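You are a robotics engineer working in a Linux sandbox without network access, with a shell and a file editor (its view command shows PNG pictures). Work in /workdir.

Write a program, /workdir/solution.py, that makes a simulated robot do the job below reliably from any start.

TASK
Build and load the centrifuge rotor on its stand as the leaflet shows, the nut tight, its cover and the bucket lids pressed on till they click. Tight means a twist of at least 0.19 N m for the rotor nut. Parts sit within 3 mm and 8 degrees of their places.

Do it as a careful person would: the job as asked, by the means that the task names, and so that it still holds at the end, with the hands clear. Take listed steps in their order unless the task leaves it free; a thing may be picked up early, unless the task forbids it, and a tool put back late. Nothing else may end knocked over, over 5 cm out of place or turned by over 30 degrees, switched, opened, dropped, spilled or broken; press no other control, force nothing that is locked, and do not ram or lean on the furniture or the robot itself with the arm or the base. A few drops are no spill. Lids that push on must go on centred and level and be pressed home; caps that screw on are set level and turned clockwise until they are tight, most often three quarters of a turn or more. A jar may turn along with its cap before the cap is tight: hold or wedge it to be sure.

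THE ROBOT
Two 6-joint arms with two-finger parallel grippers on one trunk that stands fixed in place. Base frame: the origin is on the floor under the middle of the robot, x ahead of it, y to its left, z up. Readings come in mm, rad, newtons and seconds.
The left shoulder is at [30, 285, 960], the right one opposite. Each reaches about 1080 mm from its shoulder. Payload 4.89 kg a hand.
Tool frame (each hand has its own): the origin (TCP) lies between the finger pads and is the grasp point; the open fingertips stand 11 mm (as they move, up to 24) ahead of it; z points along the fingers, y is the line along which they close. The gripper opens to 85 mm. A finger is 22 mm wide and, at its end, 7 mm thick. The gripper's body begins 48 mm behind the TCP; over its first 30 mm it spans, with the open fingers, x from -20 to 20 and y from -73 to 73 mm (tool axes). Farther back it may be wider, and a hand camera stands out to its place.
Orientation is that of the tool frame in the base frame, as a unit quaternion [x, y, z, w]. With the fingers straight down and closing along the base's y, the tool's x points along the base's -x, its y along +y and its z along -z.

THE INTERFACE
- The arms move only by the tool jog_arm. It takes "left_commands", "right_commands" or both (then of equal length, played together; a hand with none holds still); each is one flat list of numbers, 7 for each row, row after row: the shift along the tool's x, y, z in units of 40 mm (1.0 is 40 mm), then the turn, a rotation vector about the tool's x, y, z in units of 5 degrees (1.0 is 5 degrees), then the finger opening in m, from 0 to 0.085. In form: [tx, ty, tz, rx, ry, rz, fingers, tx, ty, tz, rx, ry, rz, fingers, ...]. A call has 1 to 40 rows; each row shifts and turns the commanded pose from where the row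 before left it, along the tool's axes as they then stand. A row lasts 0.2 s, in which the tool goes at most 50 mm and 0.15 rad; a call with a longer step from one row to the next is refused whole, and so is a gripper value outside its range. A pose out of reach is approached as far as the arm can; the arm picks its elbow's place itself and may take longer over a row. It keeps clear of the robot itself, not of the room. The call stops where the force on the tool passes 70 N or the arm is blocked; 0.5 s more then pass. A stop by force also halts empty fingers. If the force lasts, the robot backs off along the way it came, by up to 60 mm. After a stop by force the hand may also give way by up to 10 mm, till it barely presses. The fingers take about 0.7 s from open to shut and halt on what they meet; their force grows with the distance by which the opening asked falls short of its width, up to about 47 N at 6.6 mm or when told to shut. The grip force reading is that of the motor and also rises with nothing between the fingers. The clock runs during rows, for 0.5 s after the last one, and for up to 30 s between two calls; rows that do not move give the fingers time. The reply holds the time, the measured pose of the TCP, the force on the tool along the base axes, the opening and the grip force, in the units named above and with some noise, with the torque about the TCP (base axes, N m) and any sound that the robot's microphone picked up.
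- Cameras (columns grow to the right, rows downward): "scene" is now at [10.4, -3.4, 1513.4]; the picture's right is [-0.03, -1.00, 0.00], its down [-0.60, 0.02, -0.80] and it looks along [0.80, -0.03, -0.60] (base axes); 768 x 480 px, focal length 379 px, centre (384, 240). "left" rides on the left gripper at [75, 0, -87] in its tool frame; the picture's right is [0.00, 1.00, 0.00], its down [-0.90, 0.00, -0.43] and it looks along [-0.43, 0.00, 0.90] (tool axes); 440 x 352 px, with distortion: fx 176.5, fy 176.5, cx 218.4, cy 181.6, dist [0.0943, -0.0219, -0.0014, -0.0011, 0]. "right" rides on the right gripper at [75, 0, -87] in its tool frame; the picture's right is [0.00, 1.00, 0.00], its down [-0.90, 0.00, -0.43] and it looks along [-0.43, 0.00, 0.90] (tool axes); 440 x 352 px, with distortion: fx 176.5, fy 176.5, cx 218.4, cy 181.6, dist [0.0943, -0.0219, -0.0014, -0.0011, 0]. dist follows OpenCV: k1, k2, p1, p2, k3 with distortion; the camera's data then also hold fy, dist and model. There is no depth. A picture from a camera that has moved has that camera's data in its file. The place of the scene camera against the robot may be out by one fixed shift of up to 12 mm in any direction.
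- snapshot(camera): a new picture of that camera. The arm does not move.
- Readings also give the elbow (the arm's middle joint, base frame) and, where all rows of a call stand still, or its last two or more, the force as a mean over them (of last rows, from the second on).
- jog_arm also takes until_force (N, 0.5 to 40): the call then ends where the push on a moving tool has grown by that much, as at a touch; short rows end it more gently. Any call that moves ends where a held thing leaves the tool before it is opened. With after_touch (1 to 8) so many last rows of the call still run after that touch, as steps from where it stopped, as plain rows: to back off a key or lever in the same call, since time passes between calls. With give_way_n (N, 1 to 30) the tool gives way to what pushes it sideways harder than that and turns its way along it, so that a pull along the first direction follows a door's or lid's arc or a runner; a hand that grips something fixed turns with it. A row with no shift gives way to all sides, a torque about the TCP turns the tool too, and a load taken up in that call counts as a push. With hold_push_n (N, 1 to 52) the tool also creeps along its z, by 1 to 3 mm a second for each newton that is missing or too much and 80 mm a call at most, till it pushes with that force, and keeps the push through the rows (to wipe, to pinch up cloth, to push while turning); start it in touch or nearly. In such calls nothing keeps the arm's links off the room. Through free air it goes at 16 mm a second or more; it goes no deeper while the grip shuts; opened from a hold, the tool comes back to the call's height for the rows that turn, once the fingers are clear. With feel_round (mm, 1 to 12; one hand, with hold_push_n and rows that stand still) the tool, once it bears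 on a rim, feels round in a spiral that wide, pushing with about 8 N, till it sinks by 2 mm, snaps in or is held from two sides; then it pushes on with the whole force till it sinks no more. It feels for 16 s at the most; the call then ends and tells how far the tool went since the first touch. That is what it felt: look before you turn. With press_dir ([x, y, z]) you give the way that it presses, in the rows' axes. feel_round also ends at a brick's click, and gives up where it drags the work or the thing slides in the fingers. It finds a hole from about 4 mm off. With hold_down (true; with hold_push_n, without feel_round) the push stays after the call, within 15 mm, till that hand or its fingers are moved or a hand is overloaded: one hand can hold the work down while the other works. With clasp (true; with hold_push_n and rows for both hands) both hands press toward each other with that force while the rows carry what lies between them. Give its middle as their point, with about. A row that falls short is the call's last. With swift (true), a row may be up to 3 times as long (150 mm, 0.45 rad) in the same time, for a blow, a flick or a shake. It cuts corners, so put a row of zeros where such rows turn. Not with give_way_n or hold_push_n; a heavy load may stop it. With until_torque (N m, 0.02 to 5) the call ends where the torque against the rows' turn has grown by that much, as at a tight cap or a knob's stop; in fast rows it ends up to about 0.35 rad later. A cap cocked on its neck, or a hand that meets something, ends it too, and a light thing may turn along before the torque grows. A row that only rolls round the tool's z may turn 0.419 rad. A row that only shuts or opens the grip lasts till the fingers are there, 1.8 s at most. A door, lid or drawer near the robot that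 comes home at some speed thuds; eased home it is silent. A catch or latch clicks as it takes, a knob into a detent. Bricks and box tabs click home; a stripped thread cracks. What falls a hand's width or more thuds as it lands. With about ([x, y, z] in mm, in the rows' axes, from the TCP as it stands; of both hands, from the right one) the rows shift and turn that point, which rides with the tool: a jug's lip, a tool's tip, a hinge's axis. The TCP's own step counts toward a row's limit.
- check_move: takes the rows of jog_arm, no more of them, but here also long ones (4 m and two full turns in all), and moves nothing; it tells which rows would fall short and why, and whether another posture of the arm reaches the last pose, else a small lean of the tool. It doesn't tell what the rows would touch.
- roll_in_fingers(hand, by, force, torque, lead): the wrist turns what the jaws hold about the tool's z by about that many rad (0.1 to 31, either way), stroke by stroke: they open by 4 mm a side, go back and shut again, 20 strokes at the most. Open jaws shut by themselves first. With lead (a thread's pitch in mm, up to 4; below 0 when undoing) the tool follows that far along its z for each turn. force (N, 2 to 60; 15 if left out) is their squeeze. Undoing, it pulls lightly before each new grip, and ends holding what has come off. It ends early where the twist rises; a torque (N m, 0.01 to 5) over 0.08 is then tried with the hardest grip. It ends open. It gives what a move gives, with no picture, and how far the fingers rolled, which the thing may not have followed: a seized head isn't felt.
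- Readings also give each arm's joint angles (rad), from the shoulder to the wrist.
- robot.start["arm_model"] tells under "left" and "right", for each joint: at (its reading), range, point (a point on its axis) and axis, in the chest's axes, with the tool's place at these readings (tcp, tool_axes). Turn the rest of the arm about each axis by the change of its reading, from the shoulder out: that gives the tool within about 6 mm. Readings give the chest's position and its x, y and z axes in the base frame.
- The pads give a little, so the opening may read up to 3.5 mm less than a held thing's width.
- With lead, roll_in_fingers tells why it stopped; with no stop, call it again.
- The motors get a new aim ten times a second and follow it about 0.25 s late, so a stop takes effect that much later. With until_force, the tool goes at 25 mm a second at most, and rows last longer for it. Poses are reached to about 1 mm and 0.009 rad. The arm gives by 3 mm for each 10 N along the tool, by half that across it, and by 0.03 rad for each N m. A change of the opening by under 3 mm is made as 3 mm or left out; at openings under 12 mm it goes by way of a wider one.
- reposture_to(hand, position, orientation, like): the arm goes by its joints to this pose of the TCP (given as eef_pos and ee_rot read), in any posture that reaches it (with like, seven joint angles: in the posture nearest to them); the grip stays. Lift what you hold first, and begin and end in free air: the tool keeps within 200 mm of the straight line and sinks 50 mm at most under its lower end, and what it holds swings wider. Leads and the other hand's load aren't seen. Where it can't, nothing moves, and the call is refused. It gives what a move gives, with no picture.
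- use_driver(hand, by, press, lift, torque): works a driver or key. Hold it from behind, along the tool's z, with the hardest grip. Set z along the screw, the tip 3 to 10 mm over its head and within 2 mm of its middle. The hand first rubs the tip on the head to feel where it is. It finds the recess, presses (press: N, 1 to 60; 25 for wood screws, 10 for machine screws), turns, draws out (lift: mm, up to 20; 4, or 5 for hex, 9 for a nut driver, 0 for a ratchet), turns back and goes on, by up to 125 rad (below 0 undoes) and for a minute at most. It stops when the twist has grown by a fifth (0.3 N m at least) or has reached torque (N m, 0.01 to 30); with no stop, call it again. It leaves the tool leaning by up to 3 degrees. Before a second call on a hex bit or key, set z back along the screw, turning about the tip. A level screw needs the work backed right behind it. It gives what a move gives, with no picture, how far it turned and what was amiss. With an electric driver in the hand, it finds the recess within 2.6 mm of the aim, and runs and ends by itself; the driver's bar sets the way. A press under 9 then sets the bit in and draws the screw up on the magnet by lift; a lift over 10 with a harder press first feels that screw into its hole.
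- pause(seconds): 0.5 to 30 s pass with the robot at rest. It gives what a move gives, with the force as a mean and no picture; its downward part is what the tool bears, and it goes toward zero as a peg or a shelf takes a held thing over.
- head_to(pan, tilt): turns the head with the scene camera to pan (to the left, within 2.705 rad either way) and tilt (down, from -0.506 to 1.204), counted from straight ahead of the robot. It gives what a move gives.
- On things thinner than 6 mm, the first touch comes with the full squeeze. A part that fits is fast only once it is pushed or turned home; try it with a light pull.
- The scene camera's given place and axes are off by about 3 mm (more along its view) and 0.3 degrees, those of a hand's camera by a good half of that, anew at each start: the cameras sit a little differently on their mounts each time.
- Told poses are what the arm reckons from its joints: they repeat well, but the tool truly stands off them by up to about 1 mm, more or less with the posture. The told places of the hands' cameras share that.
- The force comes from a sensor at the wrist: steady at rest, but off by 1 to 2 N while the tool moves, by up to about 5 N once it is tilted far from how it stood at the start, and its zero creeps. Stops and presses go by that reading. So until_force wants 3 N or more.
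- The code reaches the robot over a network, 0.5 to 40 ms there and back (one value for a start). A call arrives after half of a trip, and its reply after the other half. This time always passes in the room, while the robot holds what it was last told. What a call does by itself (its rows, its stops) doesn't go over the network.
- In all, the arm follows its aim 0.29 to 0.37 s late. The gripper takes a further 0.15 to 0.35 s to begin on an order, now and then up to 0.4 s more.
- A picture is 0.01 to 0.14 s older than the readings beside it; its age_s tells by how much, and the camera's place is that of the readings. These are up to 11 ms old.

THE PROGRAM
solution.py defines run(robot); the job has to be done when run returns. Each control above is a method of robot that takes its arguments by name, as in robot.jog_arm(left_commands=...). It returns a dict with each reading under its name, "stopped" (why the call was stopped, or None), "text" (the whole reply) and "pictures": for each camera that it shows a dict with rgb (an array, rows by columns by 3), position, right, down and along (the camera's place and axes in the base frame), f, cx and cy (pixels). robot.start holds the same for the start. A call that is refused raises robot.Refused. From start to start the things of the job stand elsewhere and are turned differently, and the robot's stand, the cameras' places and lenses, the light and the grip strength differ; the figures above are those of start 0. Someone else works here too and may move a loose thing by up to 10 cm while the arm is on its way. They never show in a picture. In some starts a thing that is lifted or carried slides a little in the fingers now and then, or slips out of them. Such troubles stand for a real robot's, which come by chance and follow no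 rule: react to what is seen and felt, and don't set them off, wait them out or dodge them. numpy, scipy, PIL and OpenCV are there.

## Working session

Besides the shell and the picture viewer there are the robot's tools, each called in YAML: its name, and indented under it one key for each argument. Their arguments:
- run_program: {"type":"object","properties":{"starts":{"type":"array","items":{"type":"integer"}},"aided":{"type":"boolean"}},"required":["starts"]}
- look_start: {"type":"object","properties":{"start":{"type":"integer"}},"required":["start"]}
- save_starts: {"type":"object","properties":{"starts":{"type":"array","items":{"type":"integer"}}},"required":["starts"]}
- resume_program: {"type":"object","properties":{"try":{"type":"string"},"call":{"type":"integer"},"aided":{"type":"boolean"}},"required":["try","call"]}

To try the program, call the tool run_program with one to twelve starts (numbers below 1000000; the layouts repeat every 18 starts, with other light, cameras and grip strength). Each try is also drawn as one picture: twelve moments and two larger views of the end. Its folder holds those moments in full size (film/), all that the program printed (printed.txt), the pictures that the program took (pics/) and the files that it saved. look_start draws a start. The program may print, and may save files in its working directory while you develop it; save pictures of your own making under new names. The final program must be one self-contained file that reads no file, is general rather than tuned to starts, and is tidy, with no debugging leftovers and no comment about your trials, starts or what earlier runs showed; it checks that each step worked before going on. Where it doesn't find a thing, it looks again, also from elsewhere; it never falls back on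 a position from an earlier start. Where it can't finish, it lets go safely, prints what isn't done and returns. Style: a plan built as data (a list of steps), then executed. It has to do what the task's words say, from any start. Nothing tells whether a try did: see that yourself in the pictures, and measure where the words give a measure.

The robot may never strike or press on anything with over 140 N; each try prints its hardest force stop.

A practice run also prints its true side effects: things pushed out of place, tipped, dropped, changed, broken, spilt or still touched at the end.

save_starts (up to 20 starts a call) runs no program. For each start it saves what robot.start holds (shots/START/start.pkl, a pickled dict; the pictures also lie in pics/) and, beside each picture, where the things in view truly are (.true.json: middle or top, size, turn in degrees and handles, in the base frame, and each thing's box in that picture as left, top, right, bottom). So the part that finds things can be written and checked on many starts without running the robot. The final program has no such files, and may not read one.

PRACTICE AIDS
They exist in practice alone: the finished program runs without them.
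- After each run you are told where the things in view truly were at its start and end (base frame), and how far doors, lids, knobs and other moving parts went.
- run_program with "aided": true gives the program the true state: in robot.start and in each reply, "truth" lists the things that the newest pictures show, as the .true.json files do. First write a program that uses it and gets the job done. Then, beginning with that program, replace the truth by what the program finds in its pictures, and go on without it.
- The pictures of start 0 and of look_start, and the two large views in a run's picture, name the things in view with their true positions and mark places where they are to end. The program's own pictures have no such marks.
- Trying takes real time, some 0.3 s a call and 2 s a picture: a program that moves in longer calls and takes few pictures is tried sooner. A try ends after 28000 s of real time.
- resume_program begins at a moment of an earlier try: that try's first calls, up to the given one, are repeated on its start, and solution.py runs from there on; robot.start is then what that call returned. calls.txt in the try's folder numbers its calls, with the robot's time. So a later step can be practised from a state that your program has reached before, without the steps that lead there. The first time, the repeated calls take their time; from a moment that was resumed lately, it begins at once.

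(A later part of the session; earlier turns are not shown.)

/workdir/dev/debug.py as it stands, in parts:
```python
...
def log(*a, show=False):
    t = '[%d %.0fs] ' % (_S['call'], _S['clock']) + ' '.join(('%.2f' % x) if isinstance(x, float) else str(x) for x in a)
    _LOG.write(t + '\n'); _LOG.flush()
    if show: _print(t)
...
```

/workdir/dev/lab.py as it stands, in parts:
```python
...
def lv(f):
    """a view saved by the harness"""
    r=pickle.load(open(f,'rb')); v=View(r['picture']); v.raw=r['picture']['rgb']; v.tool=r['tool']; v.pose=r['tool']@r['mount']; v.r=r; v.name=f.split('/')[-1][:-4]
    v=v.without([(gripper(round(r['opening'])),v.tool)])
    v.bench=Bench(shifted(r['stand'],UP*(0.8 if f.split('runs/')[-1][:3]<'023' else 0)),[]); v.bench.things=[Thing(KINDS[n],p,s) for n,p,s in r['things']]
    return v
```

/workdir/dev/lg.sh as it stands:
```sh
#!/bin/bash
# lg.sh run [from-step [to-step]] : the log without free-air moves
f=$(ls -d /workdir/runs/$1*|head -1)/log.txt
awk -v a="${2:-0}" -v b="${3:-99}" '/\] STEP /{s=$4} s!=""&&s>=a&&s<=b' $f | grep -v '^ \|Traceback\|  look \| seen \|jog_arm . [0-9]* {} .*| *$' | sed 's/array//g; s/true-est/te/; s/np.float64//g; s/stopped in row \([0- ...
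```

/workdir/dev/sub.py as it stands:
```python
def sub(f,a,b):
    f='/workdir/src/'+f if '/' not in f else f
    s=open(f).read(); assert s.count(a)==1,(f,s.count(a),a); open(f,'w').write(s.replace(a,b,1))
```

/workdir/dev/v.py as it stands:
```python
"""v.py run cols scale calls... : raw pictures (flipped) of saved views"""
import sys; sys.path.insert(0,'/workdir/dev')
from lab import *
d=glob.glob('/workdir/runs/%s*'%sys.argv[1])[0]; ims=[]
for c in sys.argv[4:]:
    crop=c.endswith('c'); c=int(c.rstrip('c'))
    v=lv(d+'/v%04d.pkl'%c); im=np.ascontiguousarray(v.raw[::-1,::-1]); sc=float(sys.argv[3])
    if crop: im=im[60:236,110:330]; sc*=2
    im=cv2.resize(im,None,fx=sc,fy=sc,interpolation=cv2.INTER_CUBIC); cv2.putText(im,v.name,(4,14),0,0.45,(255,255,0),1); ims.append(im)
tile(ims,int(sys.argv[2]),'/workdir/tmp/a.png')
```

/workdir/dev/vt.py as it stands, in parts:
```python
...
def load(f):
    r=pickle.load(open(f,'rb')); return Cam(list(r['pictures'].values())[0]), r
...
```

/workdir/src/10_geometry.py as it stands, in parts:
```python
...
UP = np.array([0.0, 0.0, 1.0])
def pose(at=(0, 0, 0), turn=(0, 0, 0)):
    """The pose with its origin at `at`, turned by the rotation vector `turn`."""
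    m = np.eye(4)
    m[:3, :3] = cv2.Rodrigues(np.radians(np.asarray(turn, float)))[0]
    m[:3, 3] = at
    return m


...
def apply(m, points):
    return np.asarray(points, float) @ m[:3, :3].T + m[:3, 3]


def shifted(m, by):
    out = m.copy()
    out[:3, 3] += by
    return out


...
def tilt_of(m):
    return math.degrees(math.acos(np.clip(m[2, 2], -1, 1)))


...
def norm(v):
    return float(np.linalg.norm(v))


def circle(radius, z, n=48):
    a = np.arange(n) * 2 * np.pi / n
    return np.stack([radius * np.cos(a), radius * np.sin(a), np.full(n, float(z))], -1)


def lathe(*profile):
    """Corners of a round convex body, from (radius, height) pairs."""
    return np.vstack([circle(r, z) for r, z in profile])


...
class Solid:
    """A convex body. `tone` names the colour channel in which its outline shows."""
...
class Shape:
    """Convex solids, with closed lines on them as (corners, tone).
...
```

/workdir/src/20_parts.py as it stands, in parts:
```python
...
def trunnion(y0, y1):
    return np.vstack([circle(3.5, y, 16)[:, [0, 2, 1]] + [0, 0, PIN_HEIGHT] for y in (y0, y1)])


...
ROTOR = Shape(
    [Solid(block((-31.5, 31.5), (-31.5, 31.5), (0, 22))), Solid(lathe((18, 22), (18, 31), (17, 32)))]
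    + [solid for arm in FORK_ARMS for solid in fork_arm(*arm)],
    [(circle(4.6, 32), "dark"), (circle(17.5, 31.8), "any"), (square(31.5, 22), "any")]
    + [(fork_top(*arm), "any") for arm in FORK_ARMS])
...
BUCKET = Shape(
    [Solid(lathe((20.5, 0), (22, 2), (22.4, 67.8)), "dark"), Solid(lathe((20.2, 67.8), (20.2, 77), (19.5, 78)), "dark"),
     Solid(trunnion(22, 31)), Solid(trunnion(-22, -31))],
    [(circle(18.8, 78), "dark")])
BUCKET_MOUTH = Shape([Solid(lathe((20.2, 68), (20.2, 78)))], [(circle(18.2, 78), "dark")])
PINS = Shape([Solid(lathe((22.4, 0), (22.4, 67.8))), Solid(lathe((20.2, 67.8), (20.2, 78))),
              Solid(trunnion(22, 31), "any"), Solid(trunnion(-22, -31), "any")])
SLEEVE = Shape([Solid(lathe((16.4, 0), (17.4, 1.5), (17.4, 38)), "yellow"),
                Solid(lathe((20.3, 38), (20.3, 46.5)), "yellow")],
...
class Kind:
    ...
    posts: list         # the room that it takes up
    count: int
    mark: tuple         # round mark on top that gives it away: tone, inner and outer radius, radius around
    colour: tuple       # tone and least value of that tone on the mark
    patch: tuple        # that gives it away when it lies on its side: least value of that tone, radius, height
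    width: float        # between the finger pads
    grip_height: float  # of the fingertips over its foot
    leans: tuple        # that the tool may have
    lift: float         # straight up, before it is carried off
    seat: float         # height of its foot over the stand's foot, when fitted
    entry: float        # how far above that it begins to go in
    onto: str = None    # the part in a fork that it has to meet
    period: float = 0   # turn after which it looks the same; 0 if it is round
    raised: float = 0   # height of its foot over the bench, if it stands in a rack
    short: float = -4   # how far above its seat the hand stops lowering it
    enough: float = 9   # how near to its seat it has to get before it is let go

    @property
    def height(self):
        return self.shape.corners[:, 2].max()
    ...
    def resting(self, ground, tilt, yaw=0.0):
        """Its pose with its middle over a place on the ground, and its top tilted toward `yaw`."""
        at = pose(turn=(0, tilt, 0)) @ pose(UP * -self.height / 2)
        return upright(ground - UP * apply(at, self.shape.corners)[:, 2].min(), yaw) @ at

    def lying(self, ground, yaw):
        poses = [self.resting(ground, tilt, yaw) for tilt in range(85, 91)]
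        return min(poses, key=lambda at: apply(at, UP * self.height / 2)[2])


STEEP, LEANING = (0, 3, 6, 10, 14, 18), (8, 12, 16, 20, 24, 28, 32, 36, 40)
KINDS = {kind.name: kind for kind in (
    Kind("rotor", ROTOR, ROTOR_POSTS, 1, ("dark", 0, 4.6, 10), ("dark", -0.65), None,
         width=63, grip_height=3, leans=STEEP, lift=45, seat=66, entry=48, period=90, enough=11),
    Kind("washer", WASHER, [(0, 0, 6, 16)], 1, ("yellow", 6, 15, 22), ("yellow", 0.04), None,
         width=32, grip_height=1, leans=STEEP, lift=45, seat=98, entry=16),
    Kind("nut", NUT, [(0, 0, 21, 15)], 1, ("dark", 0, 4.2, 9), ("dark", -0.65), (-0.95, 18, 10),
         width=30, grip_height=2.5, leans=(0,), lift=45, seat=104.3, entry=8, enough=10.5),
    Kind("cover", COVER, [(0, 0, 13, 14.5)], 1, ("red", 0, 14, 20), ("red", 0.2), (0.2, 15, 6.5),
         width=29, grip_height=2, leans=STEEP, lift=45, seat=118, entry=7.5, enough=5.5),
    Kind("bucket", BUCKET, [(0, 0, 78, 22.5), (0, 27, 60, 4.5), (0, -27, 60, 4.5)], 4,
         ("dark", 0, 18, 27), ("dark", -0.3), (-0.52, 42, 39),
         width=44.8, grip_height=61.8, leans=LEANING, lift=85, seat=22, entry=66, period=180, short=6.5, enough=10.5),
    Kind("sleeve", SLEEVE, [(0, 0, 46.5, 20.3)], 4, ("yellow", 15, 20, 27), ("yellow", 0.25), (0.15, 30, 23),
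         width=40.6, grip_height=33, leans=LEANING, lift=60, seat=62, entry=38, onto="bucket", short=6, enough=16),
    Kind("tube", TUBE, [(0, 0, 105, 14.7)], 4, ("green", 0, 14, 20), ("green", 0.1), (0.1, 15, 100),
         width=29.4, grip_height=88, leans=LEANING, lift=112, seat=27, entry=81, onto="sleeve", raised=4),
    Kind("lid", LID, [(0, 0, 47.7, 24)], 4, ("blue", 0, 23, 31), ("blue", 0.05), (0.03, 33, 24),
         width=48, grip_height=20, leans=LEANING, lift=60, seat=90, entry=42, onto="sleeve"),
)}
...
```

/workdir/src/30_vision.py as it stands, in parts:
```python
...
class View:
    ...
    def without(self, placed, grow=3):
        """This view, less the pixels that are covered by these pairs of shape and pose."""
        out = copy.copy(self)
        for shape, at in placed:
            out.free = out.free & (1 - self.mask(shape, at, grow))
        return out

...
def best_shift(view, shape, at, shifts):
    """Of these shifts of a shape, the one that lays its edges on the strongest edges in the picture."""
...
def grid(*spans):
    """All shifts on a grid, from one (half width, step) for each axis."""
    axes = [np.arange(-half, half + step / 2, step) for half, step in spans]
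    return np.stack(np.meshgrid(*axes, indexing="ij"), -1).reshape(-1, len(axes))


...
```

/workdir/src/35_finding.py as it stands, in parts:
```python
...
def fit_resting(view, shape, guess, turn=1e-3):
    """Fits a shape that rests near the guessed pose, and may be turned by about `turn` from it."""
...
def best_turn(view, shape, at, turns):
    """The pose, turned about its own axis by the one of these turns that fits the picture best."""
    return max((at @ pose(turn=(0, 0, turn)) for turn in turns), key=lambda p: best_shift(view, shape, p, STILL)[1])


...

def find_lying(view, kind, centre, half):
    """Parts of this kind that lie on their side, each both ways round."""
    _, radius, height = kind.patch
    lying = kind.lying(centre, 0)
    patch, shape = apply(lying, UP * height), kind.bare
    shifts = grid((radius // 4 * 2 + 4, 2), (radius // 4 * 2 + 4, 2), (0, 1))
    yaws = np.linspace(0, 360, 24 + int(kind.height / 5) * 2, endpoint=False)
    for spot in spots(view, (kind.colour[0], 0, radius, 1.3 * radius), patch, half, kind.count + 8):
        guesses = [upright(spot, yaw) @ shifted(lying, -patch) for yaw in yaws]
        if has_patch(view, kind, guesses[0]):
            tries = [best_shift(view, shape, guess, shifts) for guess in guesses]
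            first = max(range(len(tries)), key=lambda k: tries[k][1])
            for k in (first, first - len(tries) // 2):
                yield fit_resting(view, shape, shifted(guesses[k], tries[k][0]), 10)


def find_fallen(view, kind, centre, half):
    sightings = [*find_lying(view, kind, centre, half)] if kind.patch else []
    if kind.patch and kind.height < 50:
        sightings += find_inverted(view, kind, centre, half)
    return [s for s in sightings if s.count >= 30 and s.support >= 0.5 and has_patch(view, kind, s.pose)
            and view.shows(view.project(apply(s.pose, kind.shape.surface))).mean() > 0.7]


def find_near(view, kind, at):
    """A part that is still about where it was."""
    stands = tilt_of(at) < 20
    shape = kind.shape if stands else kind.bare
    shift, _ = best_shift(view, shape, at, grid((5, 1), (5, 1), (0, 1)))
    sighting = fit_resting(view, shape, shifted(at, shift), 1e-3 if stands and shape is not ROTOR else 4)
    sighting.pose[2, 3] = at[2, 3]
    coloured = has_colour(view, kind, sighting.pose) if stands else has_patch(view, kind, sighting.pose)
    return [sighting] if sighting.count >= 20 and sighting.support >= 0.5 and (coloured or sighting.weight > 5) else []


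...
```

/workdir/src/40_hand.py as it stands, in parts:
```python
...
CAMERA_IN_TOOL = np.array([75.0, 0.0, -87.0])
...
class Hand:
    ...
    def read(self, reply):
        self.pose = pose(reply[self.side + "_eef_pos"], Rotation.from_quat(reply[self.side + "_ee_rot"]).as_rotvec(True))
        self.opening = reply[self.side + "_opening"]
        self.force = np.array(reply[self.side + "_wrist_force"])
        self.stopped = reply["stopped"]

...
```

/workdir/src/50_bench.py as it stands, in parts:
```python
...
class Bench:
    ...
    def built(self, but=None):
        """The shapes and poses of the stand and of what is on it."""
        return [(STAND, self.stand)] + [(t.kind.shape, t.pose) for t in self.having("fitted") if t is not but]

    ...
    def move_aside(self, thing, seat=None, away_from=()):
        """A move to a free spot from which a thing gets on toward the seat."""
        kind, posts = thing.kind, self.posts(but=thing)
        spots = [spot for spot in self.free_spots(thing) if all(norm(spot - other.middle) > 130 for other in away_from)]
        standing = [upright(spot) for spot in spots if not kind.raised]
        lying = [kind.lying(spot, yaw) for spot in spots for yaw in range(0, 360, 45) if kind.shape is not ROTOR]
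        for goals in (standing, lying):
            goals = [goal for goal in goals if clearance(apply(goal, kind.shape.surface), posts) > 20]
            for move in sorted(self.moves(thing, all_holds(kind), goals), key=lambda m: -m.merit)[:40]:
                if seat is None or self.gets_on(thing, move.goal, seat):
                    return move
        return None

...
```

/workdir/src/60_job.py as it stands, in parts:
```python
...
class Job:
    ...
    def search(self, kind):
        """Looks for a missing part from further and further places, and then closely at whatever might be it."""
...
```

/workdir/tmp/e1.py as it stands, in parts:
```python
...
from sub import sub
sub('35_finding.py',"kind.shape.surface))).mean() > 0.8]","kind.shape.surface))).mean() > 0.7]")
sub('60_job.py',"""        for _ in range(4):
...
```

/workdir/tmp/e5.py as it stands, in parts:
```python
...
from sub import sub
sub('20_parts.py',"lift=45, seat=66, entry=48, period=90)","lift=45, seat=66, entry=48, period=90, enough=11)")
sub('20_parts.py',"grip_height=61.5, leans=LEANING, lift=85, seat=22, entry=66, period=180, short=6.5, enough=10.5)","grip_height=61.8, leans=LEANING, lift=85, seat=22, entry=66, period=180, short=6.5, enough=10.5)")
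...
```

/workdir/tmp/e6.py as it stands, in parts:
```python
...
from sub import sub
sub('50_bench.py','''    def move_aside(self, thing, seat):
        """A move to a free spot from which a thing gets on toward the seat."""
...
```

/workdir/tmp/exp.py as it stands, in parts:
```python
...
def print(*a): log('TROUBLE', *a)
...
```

```bash
cd /workdir; awk '/^\[26[0-9] /' runs/027_start0/log.txt | cut -c1-220; python3 dev/v.py 027_start0 2 1.3 252 262 271 280
```

```text
[260 783s]     jog_arm l 25 {} [ 448.4  448.2 1249. ] F [0.7 0.8 0.4] T [-0.09  0.08 -0.01] o 85.10 | 
[261 791s]     jog_arm r 31 {} [ 958.5 -102.6  998.6] F [ 0.1  1.  -0.9] T [-0.17 -0.07 -0.06] o 60.00 | 
[262 791s]   look right
[262 791s]  seen [('bucket', [957.4, -92.2], 90, 0.69, 4.8, '[0.62 0.22 0.65] dyaw 89.5 tilt 90'), ('sleeve', [867.4, -180.9], 0, 0.88, 7.0, '[ 0.56 -0.05 -0.68] dyaw 0.0 tilt 0'), ('bucket', [1035.9, -84.7], 90, 0.92, 5
[263 796s]     jog_arm r 3 {} [ 957.8 -102.5  998.5] F [ 0.   1.2 -1. ] T [-0.19 -0.1  -0.06] o 60.00 | 
[264 799s]     jog_arm r 15 {'until_force': 8} [ 957.9 -101.5  936.2] F [-0.1  1.  -0.7] T [-0.17 -0.08 -0.04] o 60.00 | 
[265 801s]     jog_arm r 3 {} [ 958.2 -102.3  935.4] F [-0.4  1.4 -1.2] T [-0.22 -0.12 -0.06] o 60.00 | 
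[266 803s]     jog_arm r 1 {} [ 958.  -102.5  936.4] F [0.9 0.9 1.3] T [-0.31 -0.14 -0.04] o 52.80 | 
[267 804s]     jog_arm r 1 {} [ 957.7 -102.5  935.3] F [ 0.   0.8 -1.6] T [-0.18 -0.12 -0.03] o 60.40 | 
[268 807s]     jog_arm r 9 {} [ 958.2 -101.6  999.2] F [-0.6  1.3 -1.3] T [-0.22 -0.2  -0.08] o 60.40 | 
[268 807s] TROUBLE bucket for fork 3: the fingers missed the bucket
[268 807s]  choose right bucket at [957. -92. 922.] tilt 90: h120 l27 -> [646.  10. 922.] tilt 90 h90 l20 merit 19.4
[269 818s]     jog_arm r 40 {} [ 958.  -102.6  998.7] F [-0.3  0.8 -1.5] T [-0.18 -0.17 -0.06] o 60.40 | 
```

View /workdir/tmp/a.png

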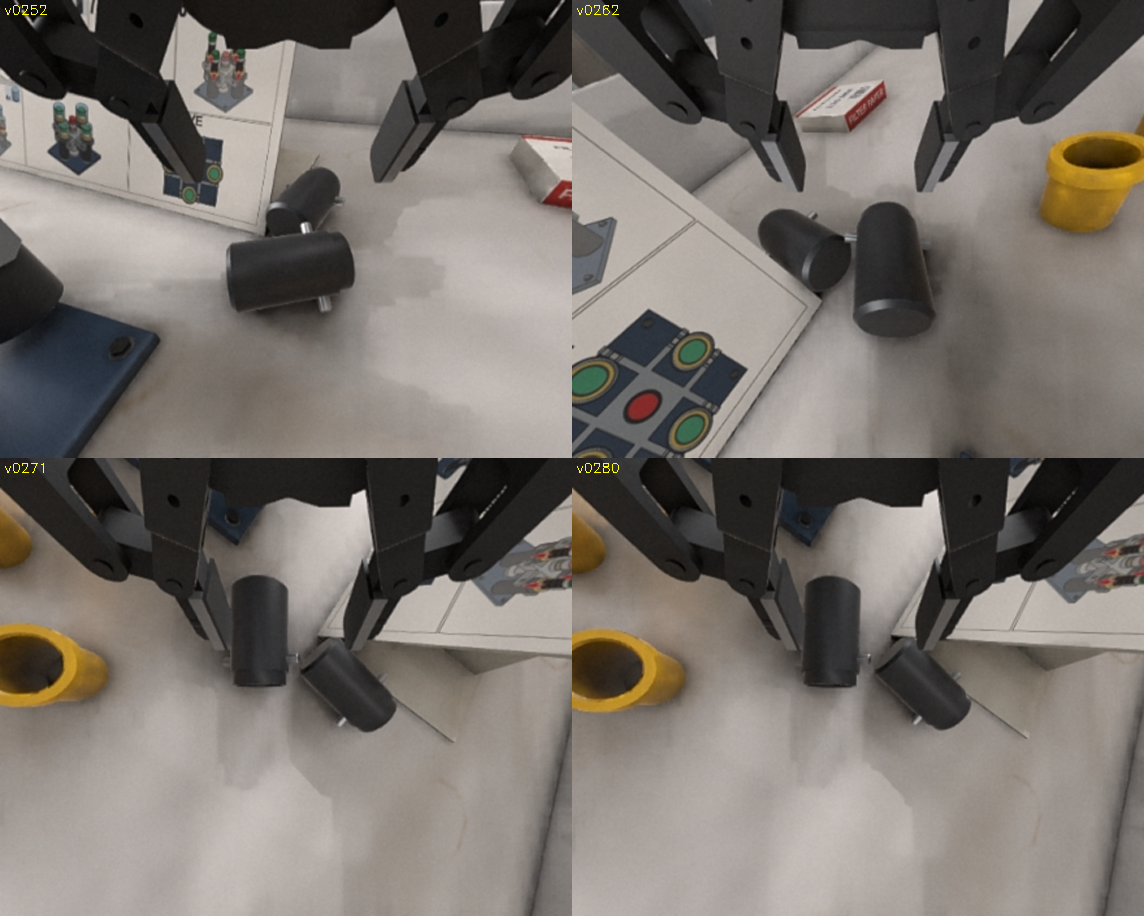

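```bash
cd /workdir; python3 - <<'E'
import glob,re
rows=[]
for d in sorted(glob.glob('runs/027*')):
    L=open(d+'/log.txt').read().splitlines()
    R=None
    for i,l in enumerate(L):
        if 'DROPPED' in l: R=re.search(r'R (\d+) \[(.*)\]',l).groups()
        if 'LANDED' in l:
            m=re.search(r'\[(\d+) .*LANDED (\d+) (\w+) (\w+) (\w+) (.*)',l)
            k=m.group(2)
            out='-'
            for l2 in L[i+1:]:
                if 'STEP' in l2: break
                if 'GAVEUP' in l2: out='GAVEUP'
                if 'RESULT' in l2: out='ok'
            rel=eval(m.group(6))
            rows.append((m.group(3),d[14:],int(k),int(m.group(1)),R[0],' '.join('(%d,%d,%d t%d)'%(*r[0],r[1]) for r in rel[:2]),out))
for r in sorted(rows): print(*r)
E
```

```text
bucket 0 4 135 90 (210,-136,23 t90) ok
bucket 0 5 184 120 (138,-142,23 t90) ok
bucket 10 4 128 90 (72,-119,22 t90) ok
bucket 10 5 272 50 (-59,28,127 t0) -
bucket 10 6 295 15 (-4,-196,23 t90) ok
bucket 10 7 375 15 (-62,-200,22 t90) (-75,-29,126 t2) -
bucket 11 4 127 15 (149,-153,23 t90) ok
bucket 11 5 211 30 (136,111,23 t90) ok
bucket 11 6 286 50 (96,-176,23 t90) ok
bucket 11 7 363 50 (-96,-264,23 t90) ok
bucket 13 4 170 90 (89,-217,23 t90) ok
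bucket 13 5 234 50 (-15,-110,27 t100) ok
bucket 13 6 323 150 (27,-298,23 t90) ok
bucket 13 7 426 30 (-171,75,23 t90) ok
bucket 4 4 130 30 (45,-166,39 t0) ok
bucket 4 5 173 50 (45,-166,39 t0) (63,-255,39 t0) ok
bucket 5 4 269 70 (11,-100,23 t90) -
bucket 5 5 293 70 (154,18,23 t90) ok
bucket 5 6 333 120 (102,-106,23 t90) ok
bucket 9 4 194 30 (112,22,27 t82) ok
bucket 9 5 246 30 (94,198,23 t90) ok
cover 0 3 108 120 (-104,-87,6 t0) -
cover 10 3 105 30 (-111,-136,15 t90) -
cover 11 3 105 150 (-161,-26,6 t0) -
cover 13 3 147 15 (-1,-2,111 t0) -
cover 4 3 105 15 (-117,1,52 t0) -
cover 5 3 243 50 (301,546,-886 t90) -
cover 9 3 122 30 (-50,-93,11 t156) -
lid 10 16 611 120  GAVEUP
lid 10 18 678 90  GAVEUP
lid 11 17 981 30  ok
lid 13 17 1063 90  ok
nut 0 2 86 30 (-94,118,14 t90) -
nut 10 2 85 70 (-97,-164,14 t90) -
nut 11 2 83 120 (-145,117,10 t0) -
nut 12 2 110 15 (-319,-363,-886 t90) GAVEUP
nut 13 2 127 90 (-56,-34,20 t0) -
nut 4 2 85 90 (-228,76,10 t0) -
nut 5 2 106 50 (-117,-2,14 t122) GAVEUP
nut 9 2 101 90 (-218,63,14 t122) -
sleeve 10 8 399 70 (-33,-293,19 t86) (-110,-240,19 t86) ok
sleeve 10 10 442 90 (-22,-157,23 t0) ok
sleeve 11 8 456 120 (92,-313,23 t180) ok
sleeve 11 9 510 150 (-1,-127,23 t0) ok
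sleeve 11 10 549 70 (10,-136,23 t0) (-69,-195,19 t86) ok
sleeve 11 11 620 90 (10,-136,83 t0) GAVEUP
sleeve 13 8 485 15 (118,-129,23 t180) ok
sleeve 13 9 541 50 (-155,-128,19 t86) ok
sleeve 13 10 599 50 (59,-157,19 t86) ok
sleeve 13 11 669 150 (-89,-216,19 t86) ok
tube 10 12 495 150 (175,190,14 t89) ok
tube 10 14 535 15 (281,-404,14 t89) ok
tube 11 12 704 70 (47,52,62 t15) -
tube 11 13 727 70 (208,192,14 t89) ok
tube 11 14 772 90 (174,29,14 t89) (125,60,14 t89) GAVEUP
tube 13 12 738 90 (53,345,56 t0) (81,37,24 t88) -
tube 13 13 760 90 (42,161,14 t89) ok
tube 13 14 824 50 (-4,-32,102 t90) -
tube 13 15 845 70 (-481,101,-886 t89) GAVEUP
washer 0 1 63 15 (-92,-51,8 t22) -
washer 10 1 63 30 (-48,5,13 t0) -
washer 11 1 62 30 (-48,-16,13 t0) -
washer 12 1 70 150 (-136,72,3 t0) ok
washer 13 1 63 150 (-125,-23,3 t0) ok
washer 4 1 64 70 (-90,64,9 t24) -
washer 5 1 63 70 (-105,-5,3 t180) ok
washer 9 1 79 50 (-32,11,91 t0) -
```

```bash
cd /workdir; python3 - <<'E'
import json,glob,collections
import numpy as np
job={'centrifuge rotor','clamp washer','rotor nut','nut cover','rotor bucket','tube sleeve','crude oil tube','bucket lid'}
import cv2
ims=[]
col={'centrifuge rotor':(120,120,120),'clamp washer':(0,160,200),'rotor nut':(60,60,60),'nut cover':(0,0,255),'rotor bucket':(0,0,0),'tube sleeve':(0,220,255),'crude oil tube':(0,160,0),'bucket lid':(255,120,0)}
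for s in range(18):
    f=glob.glob('shots/%d/pics/*scene*.true.json'%s)[0]
    T=json.load(open(f)); T=T if isinstance(T,list) else T.get('things',T)
    im=np.full((170,330,3),235,np.uint8); P=lambda c:(int(165-c[1]/4),int(170-(c[0]-500)/4))
    o=[]
    for t in T:
        c=t.get('centre') or t.get('middle')
        if t['name'] in job: cv2.circle(im,P(c),int(max(t['size'][:2])/8*0.8),col[t['name']],-1)
        else:
            o.append((t['name'],[round(x) for x in c[:2]],round(t['size'][2])))
            cv2.rectangle(im,P((c[0]-t['size'][0]/2,c[1]-t['size'][1]/2)),P((c[0]+t['size'][0]/2,c[1]+t['size'][1]/2)),(200,0,200),1)
    if s<4: print(s,o)
    cv2.putText(im,str(s),(4,14),0,0.5,(0,0,0)); ims.append(cv2.copyMakeBorder(im,1,1,1,1,0))
cv2.imwrite('tmp/a.png',np.vstack([np.hstack(ims[i:i+3]) for i in range(0,18,3)]))
E
```

```text
0 []
1 []
2 []
3 []
```

View /workdir/tmp/a.png

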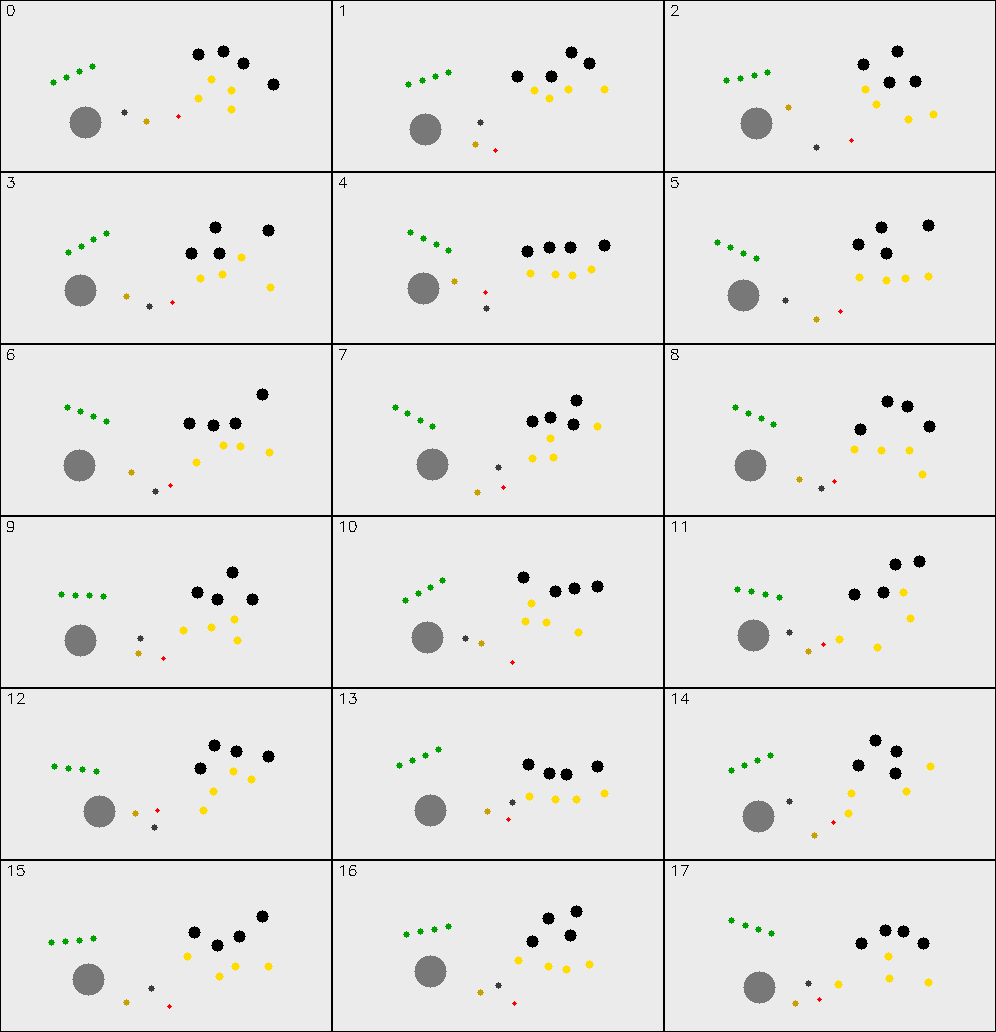

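View /workdir/start0/pics/000_scene.png

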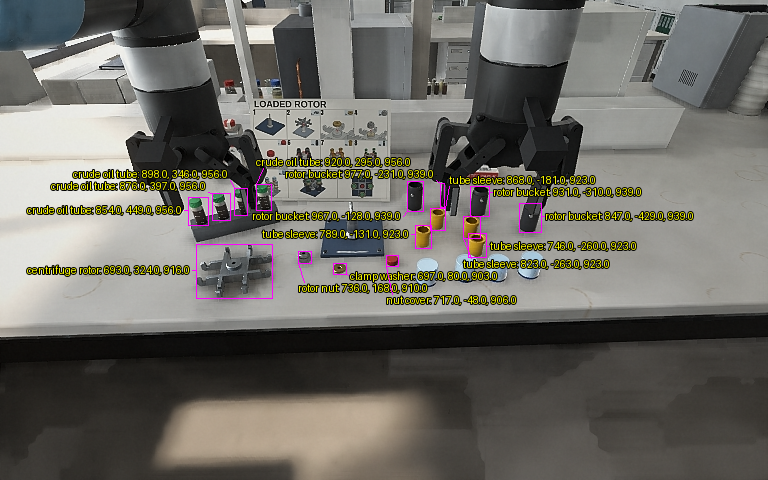

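```bash
cd /workdir; W=170 dev/lg.sh 027_start10 16 16 | grep -v "grip\|sight" | head -40; echo; W=200 dev/lg.sh 027_start4 6 6 | head -30
```

```text
[589 1718s] STEP 16 lid 0
[589 1718s] choose left lid at [ 664. -132. 922.] tilt 0: h-40 l16 -> [887. 50. 989.] tilt 0 h-20 l16 merit 32.6
[593 1731s] jog_arm l 12 {'until_force': 8} [ 663.9 -131.7 943.5] F [-0.1 -0.1 -0.6] o 64.50 | 
[600 1743s] jog_arm l 15 {} [ 847.9 20.9 1088.6] F [ 0.3 0.6 -0.7] o 56.30 | heard: thud
[601 1745s] pause l 0 {'seconds': 1} [ 847.7 20.7 1088.5] F [ 0.4 0.7 -0.5] o 56.30 | 
[602 1747s] DROPPED lid R 120 [ 26.76 -29.23 189.1 ]
[611 1773s] LANDED 16 lid 0 open []
[613 1778s] SURVEY [('l', [640.0, -306.0], 0, 0.94, 11.4), ('l', [677.0, -227.0], 0, 0.95, 11.1), ('l', [687.0, -415.0], 0, 0.89, 12.3), ('l', [708.0, -66.0], 90, 0.71, 5
[613 1778s] choose right lid at [708. -66. 924.] tilt 90: h-7 l0 -> [629. -2. 923.] tilt 90 h45 l0 merit 35.4
[615 1791s] studied loose [708. -66. 924.] 90 0.96 
[615 1791s] choose right lid at [708. -66. 924.] tilt 90: h-7 l0 -> [629. -2. 923.] tilt 90 h45 l0 merit 37.9
[619 1811s] jog_arm r 13 {'until_force': 8} [707.8 -67. 938.4] F [-0.7 0.3 4.7] o 64.90 | 
[626 1824s] jog_arm r 11 {'until_force': 5} [646.7 14.8 963.9] F [-0.2 0.3 2.6] o 46.90 | touch@3
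[628 1827s] choose left lid at [646. 15. 923.] tilt 90: h-135 l41 -> [646. 190. 899.] tilt 0 h-10 l52 merit 15.4
[631 1843s] studied loose [622. 22. 923.] 90 0.83 
[631 1843s] choose left lid at [622. 22. 923.] tilt 90: h47 l55 -> [887. 50. 989.] tilt 0 h-20 l36 merit 20.2
[635 1857s] jog_arm l 16 {'until_force': 8} [634.9 37.2 952.3] F [1.7 0.5 1. ] o 64.50 | touch@12
[636 1860s] TROUBLE lid for fork 0: the fingers met something beside the lid
[636 1860s] choose left lid at [622. 22. 923.] tilt 90: h47 l55 -> [887. 50. 989.] tilt 0 h-20 l36 merit 13.6
[640 1868s] jog_arm l 16 {'until_force': 8} [635.2 38.3 951.8] F [1. 0.9 1.4] o 64.50 | touch@11
[641 1870s] TROUBLE lid for fork 0: the fingers met something beside the lid
[641 1870s] choose left lid at [622. 23. 923.] tilt 90: h46 l55 -> [887. 50. 989.] tilt 0 h-20 l36 merit 7.9
[645 1878s] jog_arm l 16 {'until_force': 8} [634.9 37.8 951.7] F [1.9 1.5 0.2] o 64.50 | touch@12
[646 1880s] TROUBLE lid for fork 0: the fingers met something beside the lid
[646 1880s] choose left lid at [622. 23. 923.] tilt 90: h46 l55 -> [887. 50. 989.] tilt 0 h-20 l36 merit 1.9
[650 1888s] jog_arm l 16 {'until_force': 8} [634.8 37.6 951.2] F [1.5 1.1 0.2] o 64.50 | touch@12
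[651 1890s] TROUBLE lid for fork 0: the fingers met something beside the lid
[651 1890s] choose left lid at [622. 22. 923.] tilt 90: h47 l55 -> [887. 50. 989.] tilt 0 h-20 l36 merit -4.1
[655 1898s] jog_arm l 16 {'until_force': 8} [634.7 36.6 951.3] F [1.7 1.1 0.4] o 64.50 | touch@12
[656 1900s] TROUBLE lid for fork 0: the fingers met something beside the lid
[656 1900s] GAVEUP 16 the lid could not be fitted

[233 654s] STEP 6 bucket 3
[233 654s] choose None
[235 658s] studied loose [993. -38. 922.] 90 0.71 te [-128.15 -78.15 16.69] dyaw 26.7 tilt 0
[235 658s] choose None
[235 658s] choose ROOM None
[235 658s] TROUBLE bucket for fork 3: none is found that the fingers can get at
[279 850s] studied unsure [994. -37. 922.] 90 0.72 te [-128.69 -78.55 16.7 ] dyaw 26.2 tilt 0
[282 867s] studied unsure [915. 169. 922.] 90 0.56 te [ -49.7 -285.07 16.72] dyaw 45.9 tilt 0
[282 867s] SURVEY [('l', [994.0, -37.0], 90, 0.72, 3.7), ('u', [915.0, 169.0], 90, 0.56, 2.4)] missing True
[282 867s] choose None
[282 867s] choose ROOM None
[282 867s] TROUBLE bucket for fork 3: none is found that the fingers can get at
[321 1021s] studied unsure [992. -38. 922.] 90 0.76 te [-127.09 -78.18 16.68] dyaw 28.3 tilt 0
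[324 1037s] studied unsure [915. 169. 922.] 90 0.55 te [ -49.83 -285.19 16.68] dyaw 46.0 tilt 0
[326 1042s] SURVEY [('l', [992.0, -38.0], 90, 0.76, 4.1), ('u', [915.0, 169.0], 90, 0.55, 2.3)] missing True
[326 1042s] choose right bucket at [992. -38. 922.] tilt 90: h90 l41 -> [ 856. -195. 900.] tilt 0 h100 l52 merit 2.6
[329 1060s] TROUBLE bucket for fork 3: there is no room for the fingers beside the bucket
[329 1060s] choose None
[329 1060s] choose ROOM None
[329 1060s] TROUBLE bucket for fork 3: none is found that the fingers can get at
[373 1252s] studied unsure [993. -38. 922.] 90 0.69 te [-128.28 -78.41 16.72] dyaw 26.6 tilt 0
[376 1269s] studied unsure [915. 169. 922.] 90 0.55 te [ -49.5 -285.08 16.67] dyaw 46.0 tilt 0
[376 1269s] SURVEY [('l', [993.0, -38.0], 90, 0.69, 3.4), ('u', [915.0, 169.0], 90, 0.55, 2.3)] missing True
[376 1269s] choose None
[376 1269s] choose ROOM None
[376 1269s] TROUBLE bucket for fork 3: none is found that the fingers can get at
[376 1269s] FAILED 6 the bucket could not be fitted
```

```bash
cd /workdir; ls runs/027_start10/v06[1-4]* | xargs -n1 basename | tr '\n' ' '; python3 dev/v.py 027_start10 3 0.85 615 617 624 631 633 638; cp tmp/a.png tmp/b.png; python3 dev/v.py 027_start4 3 0.85 235 279 282
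```

```text
v0611.pkl v0613.pkl v0615.pkl v0617.pkl v0624.pkl v0631.pkl v0633.pkl v0638.pkl v0643.pkl v0648.pkl 
```

View /workdir/tmp/b.png

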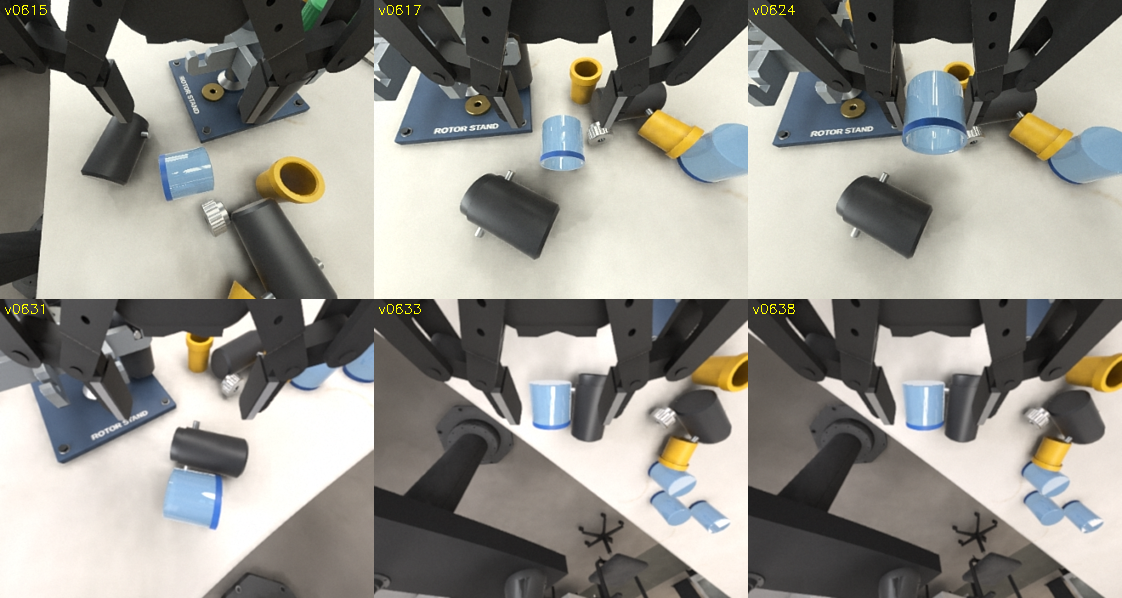

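View /workdir/tmp/a.png

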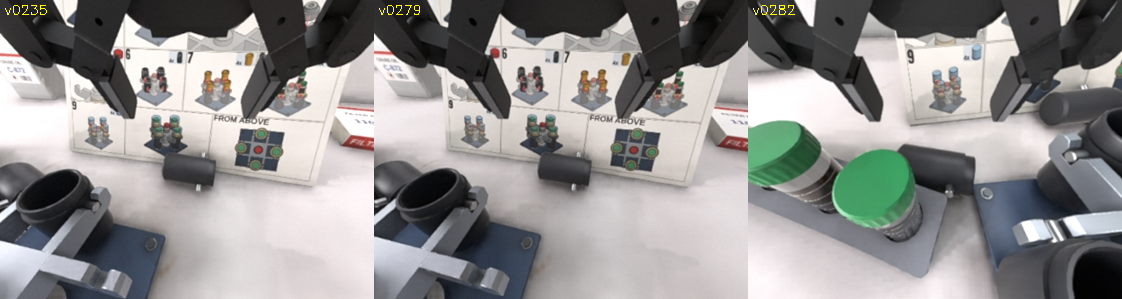

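```bash
cd /workdir; python3 - <<'E'
import glob,re,pickle
for d in sorted(glob.glob('runs/02[3467]*')):
    L=open(d+'/log.txt').read().splitlines()
    steps=[(int(re.match(r'\[(\d+)',l).group(1)),int(l.split()[3])) for l in L if '] STEP' in l]
    out={}
    for f in sorted(glob.glob(d+'/v*.pkl')):
        c=int(f[-8:-4]); k=max([s for cc,s in steps if cc<c],default=-1)
        if k<0: continue
        for t in pickle.load(open(f,'rb'))['truth'] or []:
            if t['name']=='centrifuge rotor' and t['centre'][2]>970 and abs(t['centre'][1]-50)<5: out[k]=round((t['yaw']+45)%90-45,1)
    print(d[5:],' '.join('%d:%g'%kv for kv in out.items()))
E
```

```text
023_start3 0:0 1:0 2:0 3:0 4:1 5:1 6:0 7:-1 8:0 9:0 10:1 11:-1 12:0 13:-2 14:-2
023_start4 0:0 1:0 2:0 3:0 4:0 5:0 6:0 7:-1 8:-1 9:-1 10:1 11:-1 12:-1 13:-1 14:-1 15:-1 16:-1 17:-1 18:0 19:0
024_start10 0:0 1:0 2:0 3:0 4:0 5:0 6:1 7:3 8:3 9:3 10:3 11:3 12:3 13:3 14:3 15:3 16:2 17:2 18:2 19:1
024_start11 0:0 1:0 2:0 3:0 4:0 5:0 6:1 7:1 8:1 9:1 10:1 11:1 12:0 13:1 14:0 15:0 16:0 17:1 18:0 19:0
024_start2 0:0 1:0 2:0 3:0 4:0 5:0 6:-1 7:0 8:0 9:0 10:0 11:-1 12:-1 13:-1 14:0 15:0 16:0 17:0 18:0 19:0
024_start3 0:0 1:0 2:0
024_start8 0:-1 1:-1 2:-1 3:-1 4:-1 5:-2 6:2 7:2
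024_start9 0:0 1:0 2:0 3:0 4:1 5:0 6:-2 7:-2 8:-2 9:-2 10:-2 11:-2 12:-2 13:-2 14:-2 15:-2 16:-2 17:-2 18:-2 19:-2
026_start12 0:0 1:0 2:0 3:-3 4:-3 5:-3 6:-3 7:-3
026_start14 0:0 1:0
026_start2 0:0 1:0 2:0 3:0 4:-1 5:1 6:1 7:1
026_start3 0:0 1:0 2:0 3:0 4:0 5:0 6:0 7:0
026_start6 0:0 1:0 2:0 3:0 4:1 5:0 6:0 7:0
026_start8 0:0 1:0 2:0 3:0 4:0 5:0 6:0 7:0
027_start0 0:0 1:0 2:0 3:0 4:0 5:-1 6:-1
027_start10 0:0 1:0 2:2 3:2 4:1 5:0 6:2 7:1 8:1 10:0 12:0 14:0 16:0 18:0
027_start11 0:0 1:0 2:0 3:0 4:0 5:0 6:0 7:0 8:0 9:0 10:1 11:1 12:1 13:1 14:1 17:2
027_start12 0:0 1:0 2:0 3:0
027_start13 0:0 1:0 2:0 3:0 4:0 5:-2 6:-1 7:-1 8:-1 9:-1 10:-1 11:-1 12:-1 13:-2 14:-2 15:-2 17:-2
027_start4 0:2 1:1 2:1 3:1
027_start5 0:0 1:0 2:0 3:0 4:0 5:0 6:1 7:1
027_start9 0:0 1:0 2:0 3:0 4:0 5:0 6:0
```

```bash
cd /workdir; mkdir -p old/src4; cp src/* old/src4/; cat dev/sub.py; cat tmp/plan.py | head -40; python3 - <<'E'
import sys; sys.path.insert(0,'dev')
from lab import *
for k in KINDS.values():
    if k.patch: print(k.name, tilt_of(k.lying(np.zeros(3),0)), [(t,round(apply(k.resting(np.zeros(3),t),UP*k.height*0.42)[2],2)) for t in range(112,128,2)] if k.name=='nut' else '')
E
```

```text
def sub(f,a,b):
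    f='/workdir/src/'+f if '/' not in f else f
    s=open(f).read(); assert s.count(a)==1,(f,s.count(a),a); open(f,'w').write(s.replace(a,b,1))
import sys,time,json; sys.path.insert(0,'dev')
from lab import *
class Rb: pass
def layout(k):
    r=pickle.load(open('shots/%d/start.pkl'%k,'rb')); rb=Rb(); rb.start=r
    hands=[Hand(rb,'left',[]),Hand(rb,'right',[])]
    B=Bench(upright((820,50,900)),hands); seen=set()
    for cam in ('scene','left','right'):
        for t in json.load(open('shots/%d/pics/000_%s.true.json'%(k,cam)))['things']:
            n=[a for a,b in NAMES.items() if b==t['name']]
            if not n or tuple(t['centre']) in seen: continue
            seen.add(tuple(t['centre']))
            B.things.append(Thing(KINDS[n[0]],upright([*t['centre'][:2],t['foot_top_z'][0]],t['yaw']),'loose'))
    return B
def desc(g): return g and '%s%s l%d h%d>%s l%d h%d(%d)'%(g.thing.kind.name[0],g.hand.side[0].upper(),lean_of(g.taking)+.5,heading_of(g.taking),'' if g.goal[2,3]>921 and tilt_of(g.goal)<1 else 'ASIDE%s t%d'%(g.goal[:2,3].round(),tilt_of(g.goal)),lean_of(g.setting)+.5,heading_of(g.setting),g.merit)
if __name__=='__main__':
  for k in map(int,sys.argv[1:]):
    B=layout(k); out=[];t0=time.time()
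    for st in PLAN:
        kind=st.kind; seat=B.seat(kind,st.fork)
        if not B.having('loose',kind): out.append(st.part[0]+'?'); B.things.append(Thing(kind,seat,'fitted')); continue
        g=B.next_move(kind,seat); out.append(desc(g)); t=g.thing
        t.pose=seat;t.state='fitted'
    print(k,' '.join(map(str,out)),round(time.time()-t0))
nut 90.0 [(112, np.float64(15.47)), (114, np.float64(15.4)), (116, np.float64(15.31)), (118, np.float64(15.21)), (120, np.float64(15.29)), (122, np.float64(15.42)), (124, np.float64(15.54)), (126, np.float64(15.63))]
cover 90.0 
bucket 90.0 
sleeve 86.0 
tube 89.0 
lid 90.0 
```

```bash
cd /workdir; python3 - <<'E'
import sys; sys.path.insert(0,'dev')
from sub import sub
# ---- resting poses
sub('20_parts.py','''    onto: str = None ''','''    tilts: tuple = ()   # at which it comes to rest when it has fallen over
    onto: str = None ''')
sub('20_parts.py','''    def lying(self, ground, yaw):
        poses = [self.resting(ground, tilt, yaw) for tilt in range(85, 91)]
        return min(poses, key=lambda at: apply(at, UP * self.height / 2)[2])

''','')
sub('20_parts.py',"seat=104.3, entry=8, enough=10.5)","seat=104.3, entry=8, tilts=(90, 121), enough=10.5)")
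sub('20_parts.py',"seat=118, entry=7.5, enough=5.5)","seat=118, entry=7.5, tilts=(90,), enough=5.5)")
sub('20_parts.py',"seat=22, entry=66, period=180, short=6.5, enough=10.5)","seat=22, entry=66, tilts=(90,),\n         period=180, short=6.5, enough=10.5)")
sub('20_parts.py','seat=62, entry=38, onto="bucket"','seat=62, entry=38, tilts=(86,),\n         onto="bucket"')
sub('20_parts.py','seat=27, entry=81, onto="sleeve"','seat=27, entry=81, tilts=(89,), onto="sleeve"')
sub('20_parts.py','seat=90, entry=42, onto="sleeve"','seat=90, entry=42, tilts=(90,), onto="sleeve"')
sub('20_parts.py',"lift: float         # straight up, before it is carried off","lift: float         # how far straight up it may have to go, before it can be carried off")
sub('20_parts.py','''PINS = Shape([Solid(lathe((22.4, 0), (22.4, 67.8))), Solid(lathe((20.2, 67.8), (20.2, 78))),
              Solid(trunnion(22, 31), "any"), Solid(trunnion(-22, -31), "any")])''','''PINS = Shape([Solid(lathe((22.4, 0), (22.4, 67.8))), Solid(lathe((20.2, 67.8), (20.2, 78))),
              Solid(trunnion(22, 31), "any"), Solid(trunnion(-22, -31), "any")])
BUCKET_WITH_PINS = Shape(BUCKET.solids[:2] + PINS.solids[2:], BUCKET.creases)''')
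sub('35_finding.py','''def find_lying(view, kind, centre, half):
    """Parts of this kind that lie on their side, each both ways round."""
    _, radius, height = kind.patch
    lying = kind.lying(centre, 0)''','''def fit_lying(view, kind, guess, turn):
    """Fits a part that lies on its side. It is a bucket's pins that tell its ends apart."""
    sighting = fit_resting(view, kind.bare, guess, turn)
    if kind.shape is BUCKET and sighting.support >= 0.4:
        rolled = best_turn(view, PINS, sighting.pose, range(-48, 49, 4))
        with_pins = fit_resting(view, BUCKET_WITH_PINS, rolled)
        sighting.support, sighting.count = with_pins.support, with_pins.count
    return sighting


def find_lying(view, kind, centre, half, tilt):
    """Parts of this kind that lie on their side, each both ways round."""
    _, radius, height = kind.patch
    lying = kind.resting(centre, tilt)''')
sub('35_finding.py',"yield fit_resting(view, shape, shifted(guesses[k], tries[k][0]), 10)","yield fit_lying(view, kind, shifted(guesses[k], tries[k][0]), 10)")
sub('35_finding.py',"sightings = [*find_lying(view, kind, centre, half)] if kind.patch else []","sightings = [sighting for tilt in kind.tilts for sighting in find_lying(view, kind, centre, half, tilt)]")
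sub('35_finding.py','''    shape = kind.shape if stands else kind.bare
    shift, _ = best_shift(view, shape, at, grid((5, 1), (5, 1), (0, 1)))
    sighting = fit_resting(view, shape, shifted(at, shift), 1e-3 if stands and shape is not ROTOR else 4)
''','''    guess = shifted(at, best_shift(view, kind.shape if stands else kind.bare, at, grid((5, 1), (5, 1), (0, 1)))[0])
    if stands:
        sighting = fit_resting(view, kind.shape, guess, 4 if kind.shape is ROTOR else 1e-3)
    else:
        sighting = fit_lying(view, kind, guess, 4)
''')
sub('50_bench.py',"lying = [kind.lying(spot, yaw) for spot in spots for yaw in range(0, 360, 45) if kind.shape is not ROTOR]","lying = [kind.resting(spot, tilt, yaw) for spot in spots for tilt in kind.tilts[:1] for yaw in range(0, 360, 45)]")
E
cat > tmp/pins.py <<'E'
import sys; sys.path.insert(0,'dev')
from lab import *
kind=KINDS['bucket']; rows=[]
for d in sorted(glob.glob('runs/02[467]*')):
    last={}
    for f in sorted(glob.glob(d+'/v*.pkl')):
        r=pickle.load(open(f,'rb'))
        if r['load']: continue
        for t in r['truth'] or []:
            if t['name']=='rotor bucket' and 88<t['tilt']<92 and abs(t['centre'][2]-923)<2:
                c=np.array(t['centre'],float); key=tuple((c[:2]/15).round())
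                if norm(apply(r['tool'],CAMERA_IN_TOOL)-c)>330 or last.get(key,0)>=3: continue
                v=lv(f); w=v.without(v.bench.built())
                S=[s for s in find_lying(w,kind,np.r_[c[:2],900],30,90) if norm(apply(s.pose,UP*39)-c)<10]
                if len(S)<2 or max(s.support for s in S)<0.45: continue
                last[key]=last.get(key,0)+1
                S=sorted(S[:2],key=lambda s:-s.weight); old=[fit_resting(w,BUCKET,s.pose) for s in S]
                print(d[5:],f[-8:-4],c[:2],'dir %4d'%math.degrees(math.atan2(*S[0].pose[1::-1,2])),'new %.2f %.2f w %.1f %.1f'%(S[0].support,S[1].support,S[0].weight,S[1].weight),'old %.2f %.2f'%(old[0].support,old[1].support),'<<<' if old[1].weight>old[0].weight else '',flush=True)
E
timeout 560 python3 tmp/pins.py | sort -k1,1 -k3,3 -s
```

```text
(no output)
```

```bash
cd /workdir; python3 - <<'E'
import pickle,glob,collections
c=collections.Counter()
for f in sorted(glob.glob('runs/027_start0/v*.pkl')):
    r=pickle.load(open(f,'rb'))
    for t in r['truth'] or []:
        if t['name']=='rotor bucket' and t['tilt']>20: c[(t['tilt'],t['centre'][2])]+=1
print(c)
E
timeout 100 python3 tmp/pins.py; echo rc $?
```

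```text
Counter({(90, 923.0): 46, (90, 922.0): 37})
rc 0
```

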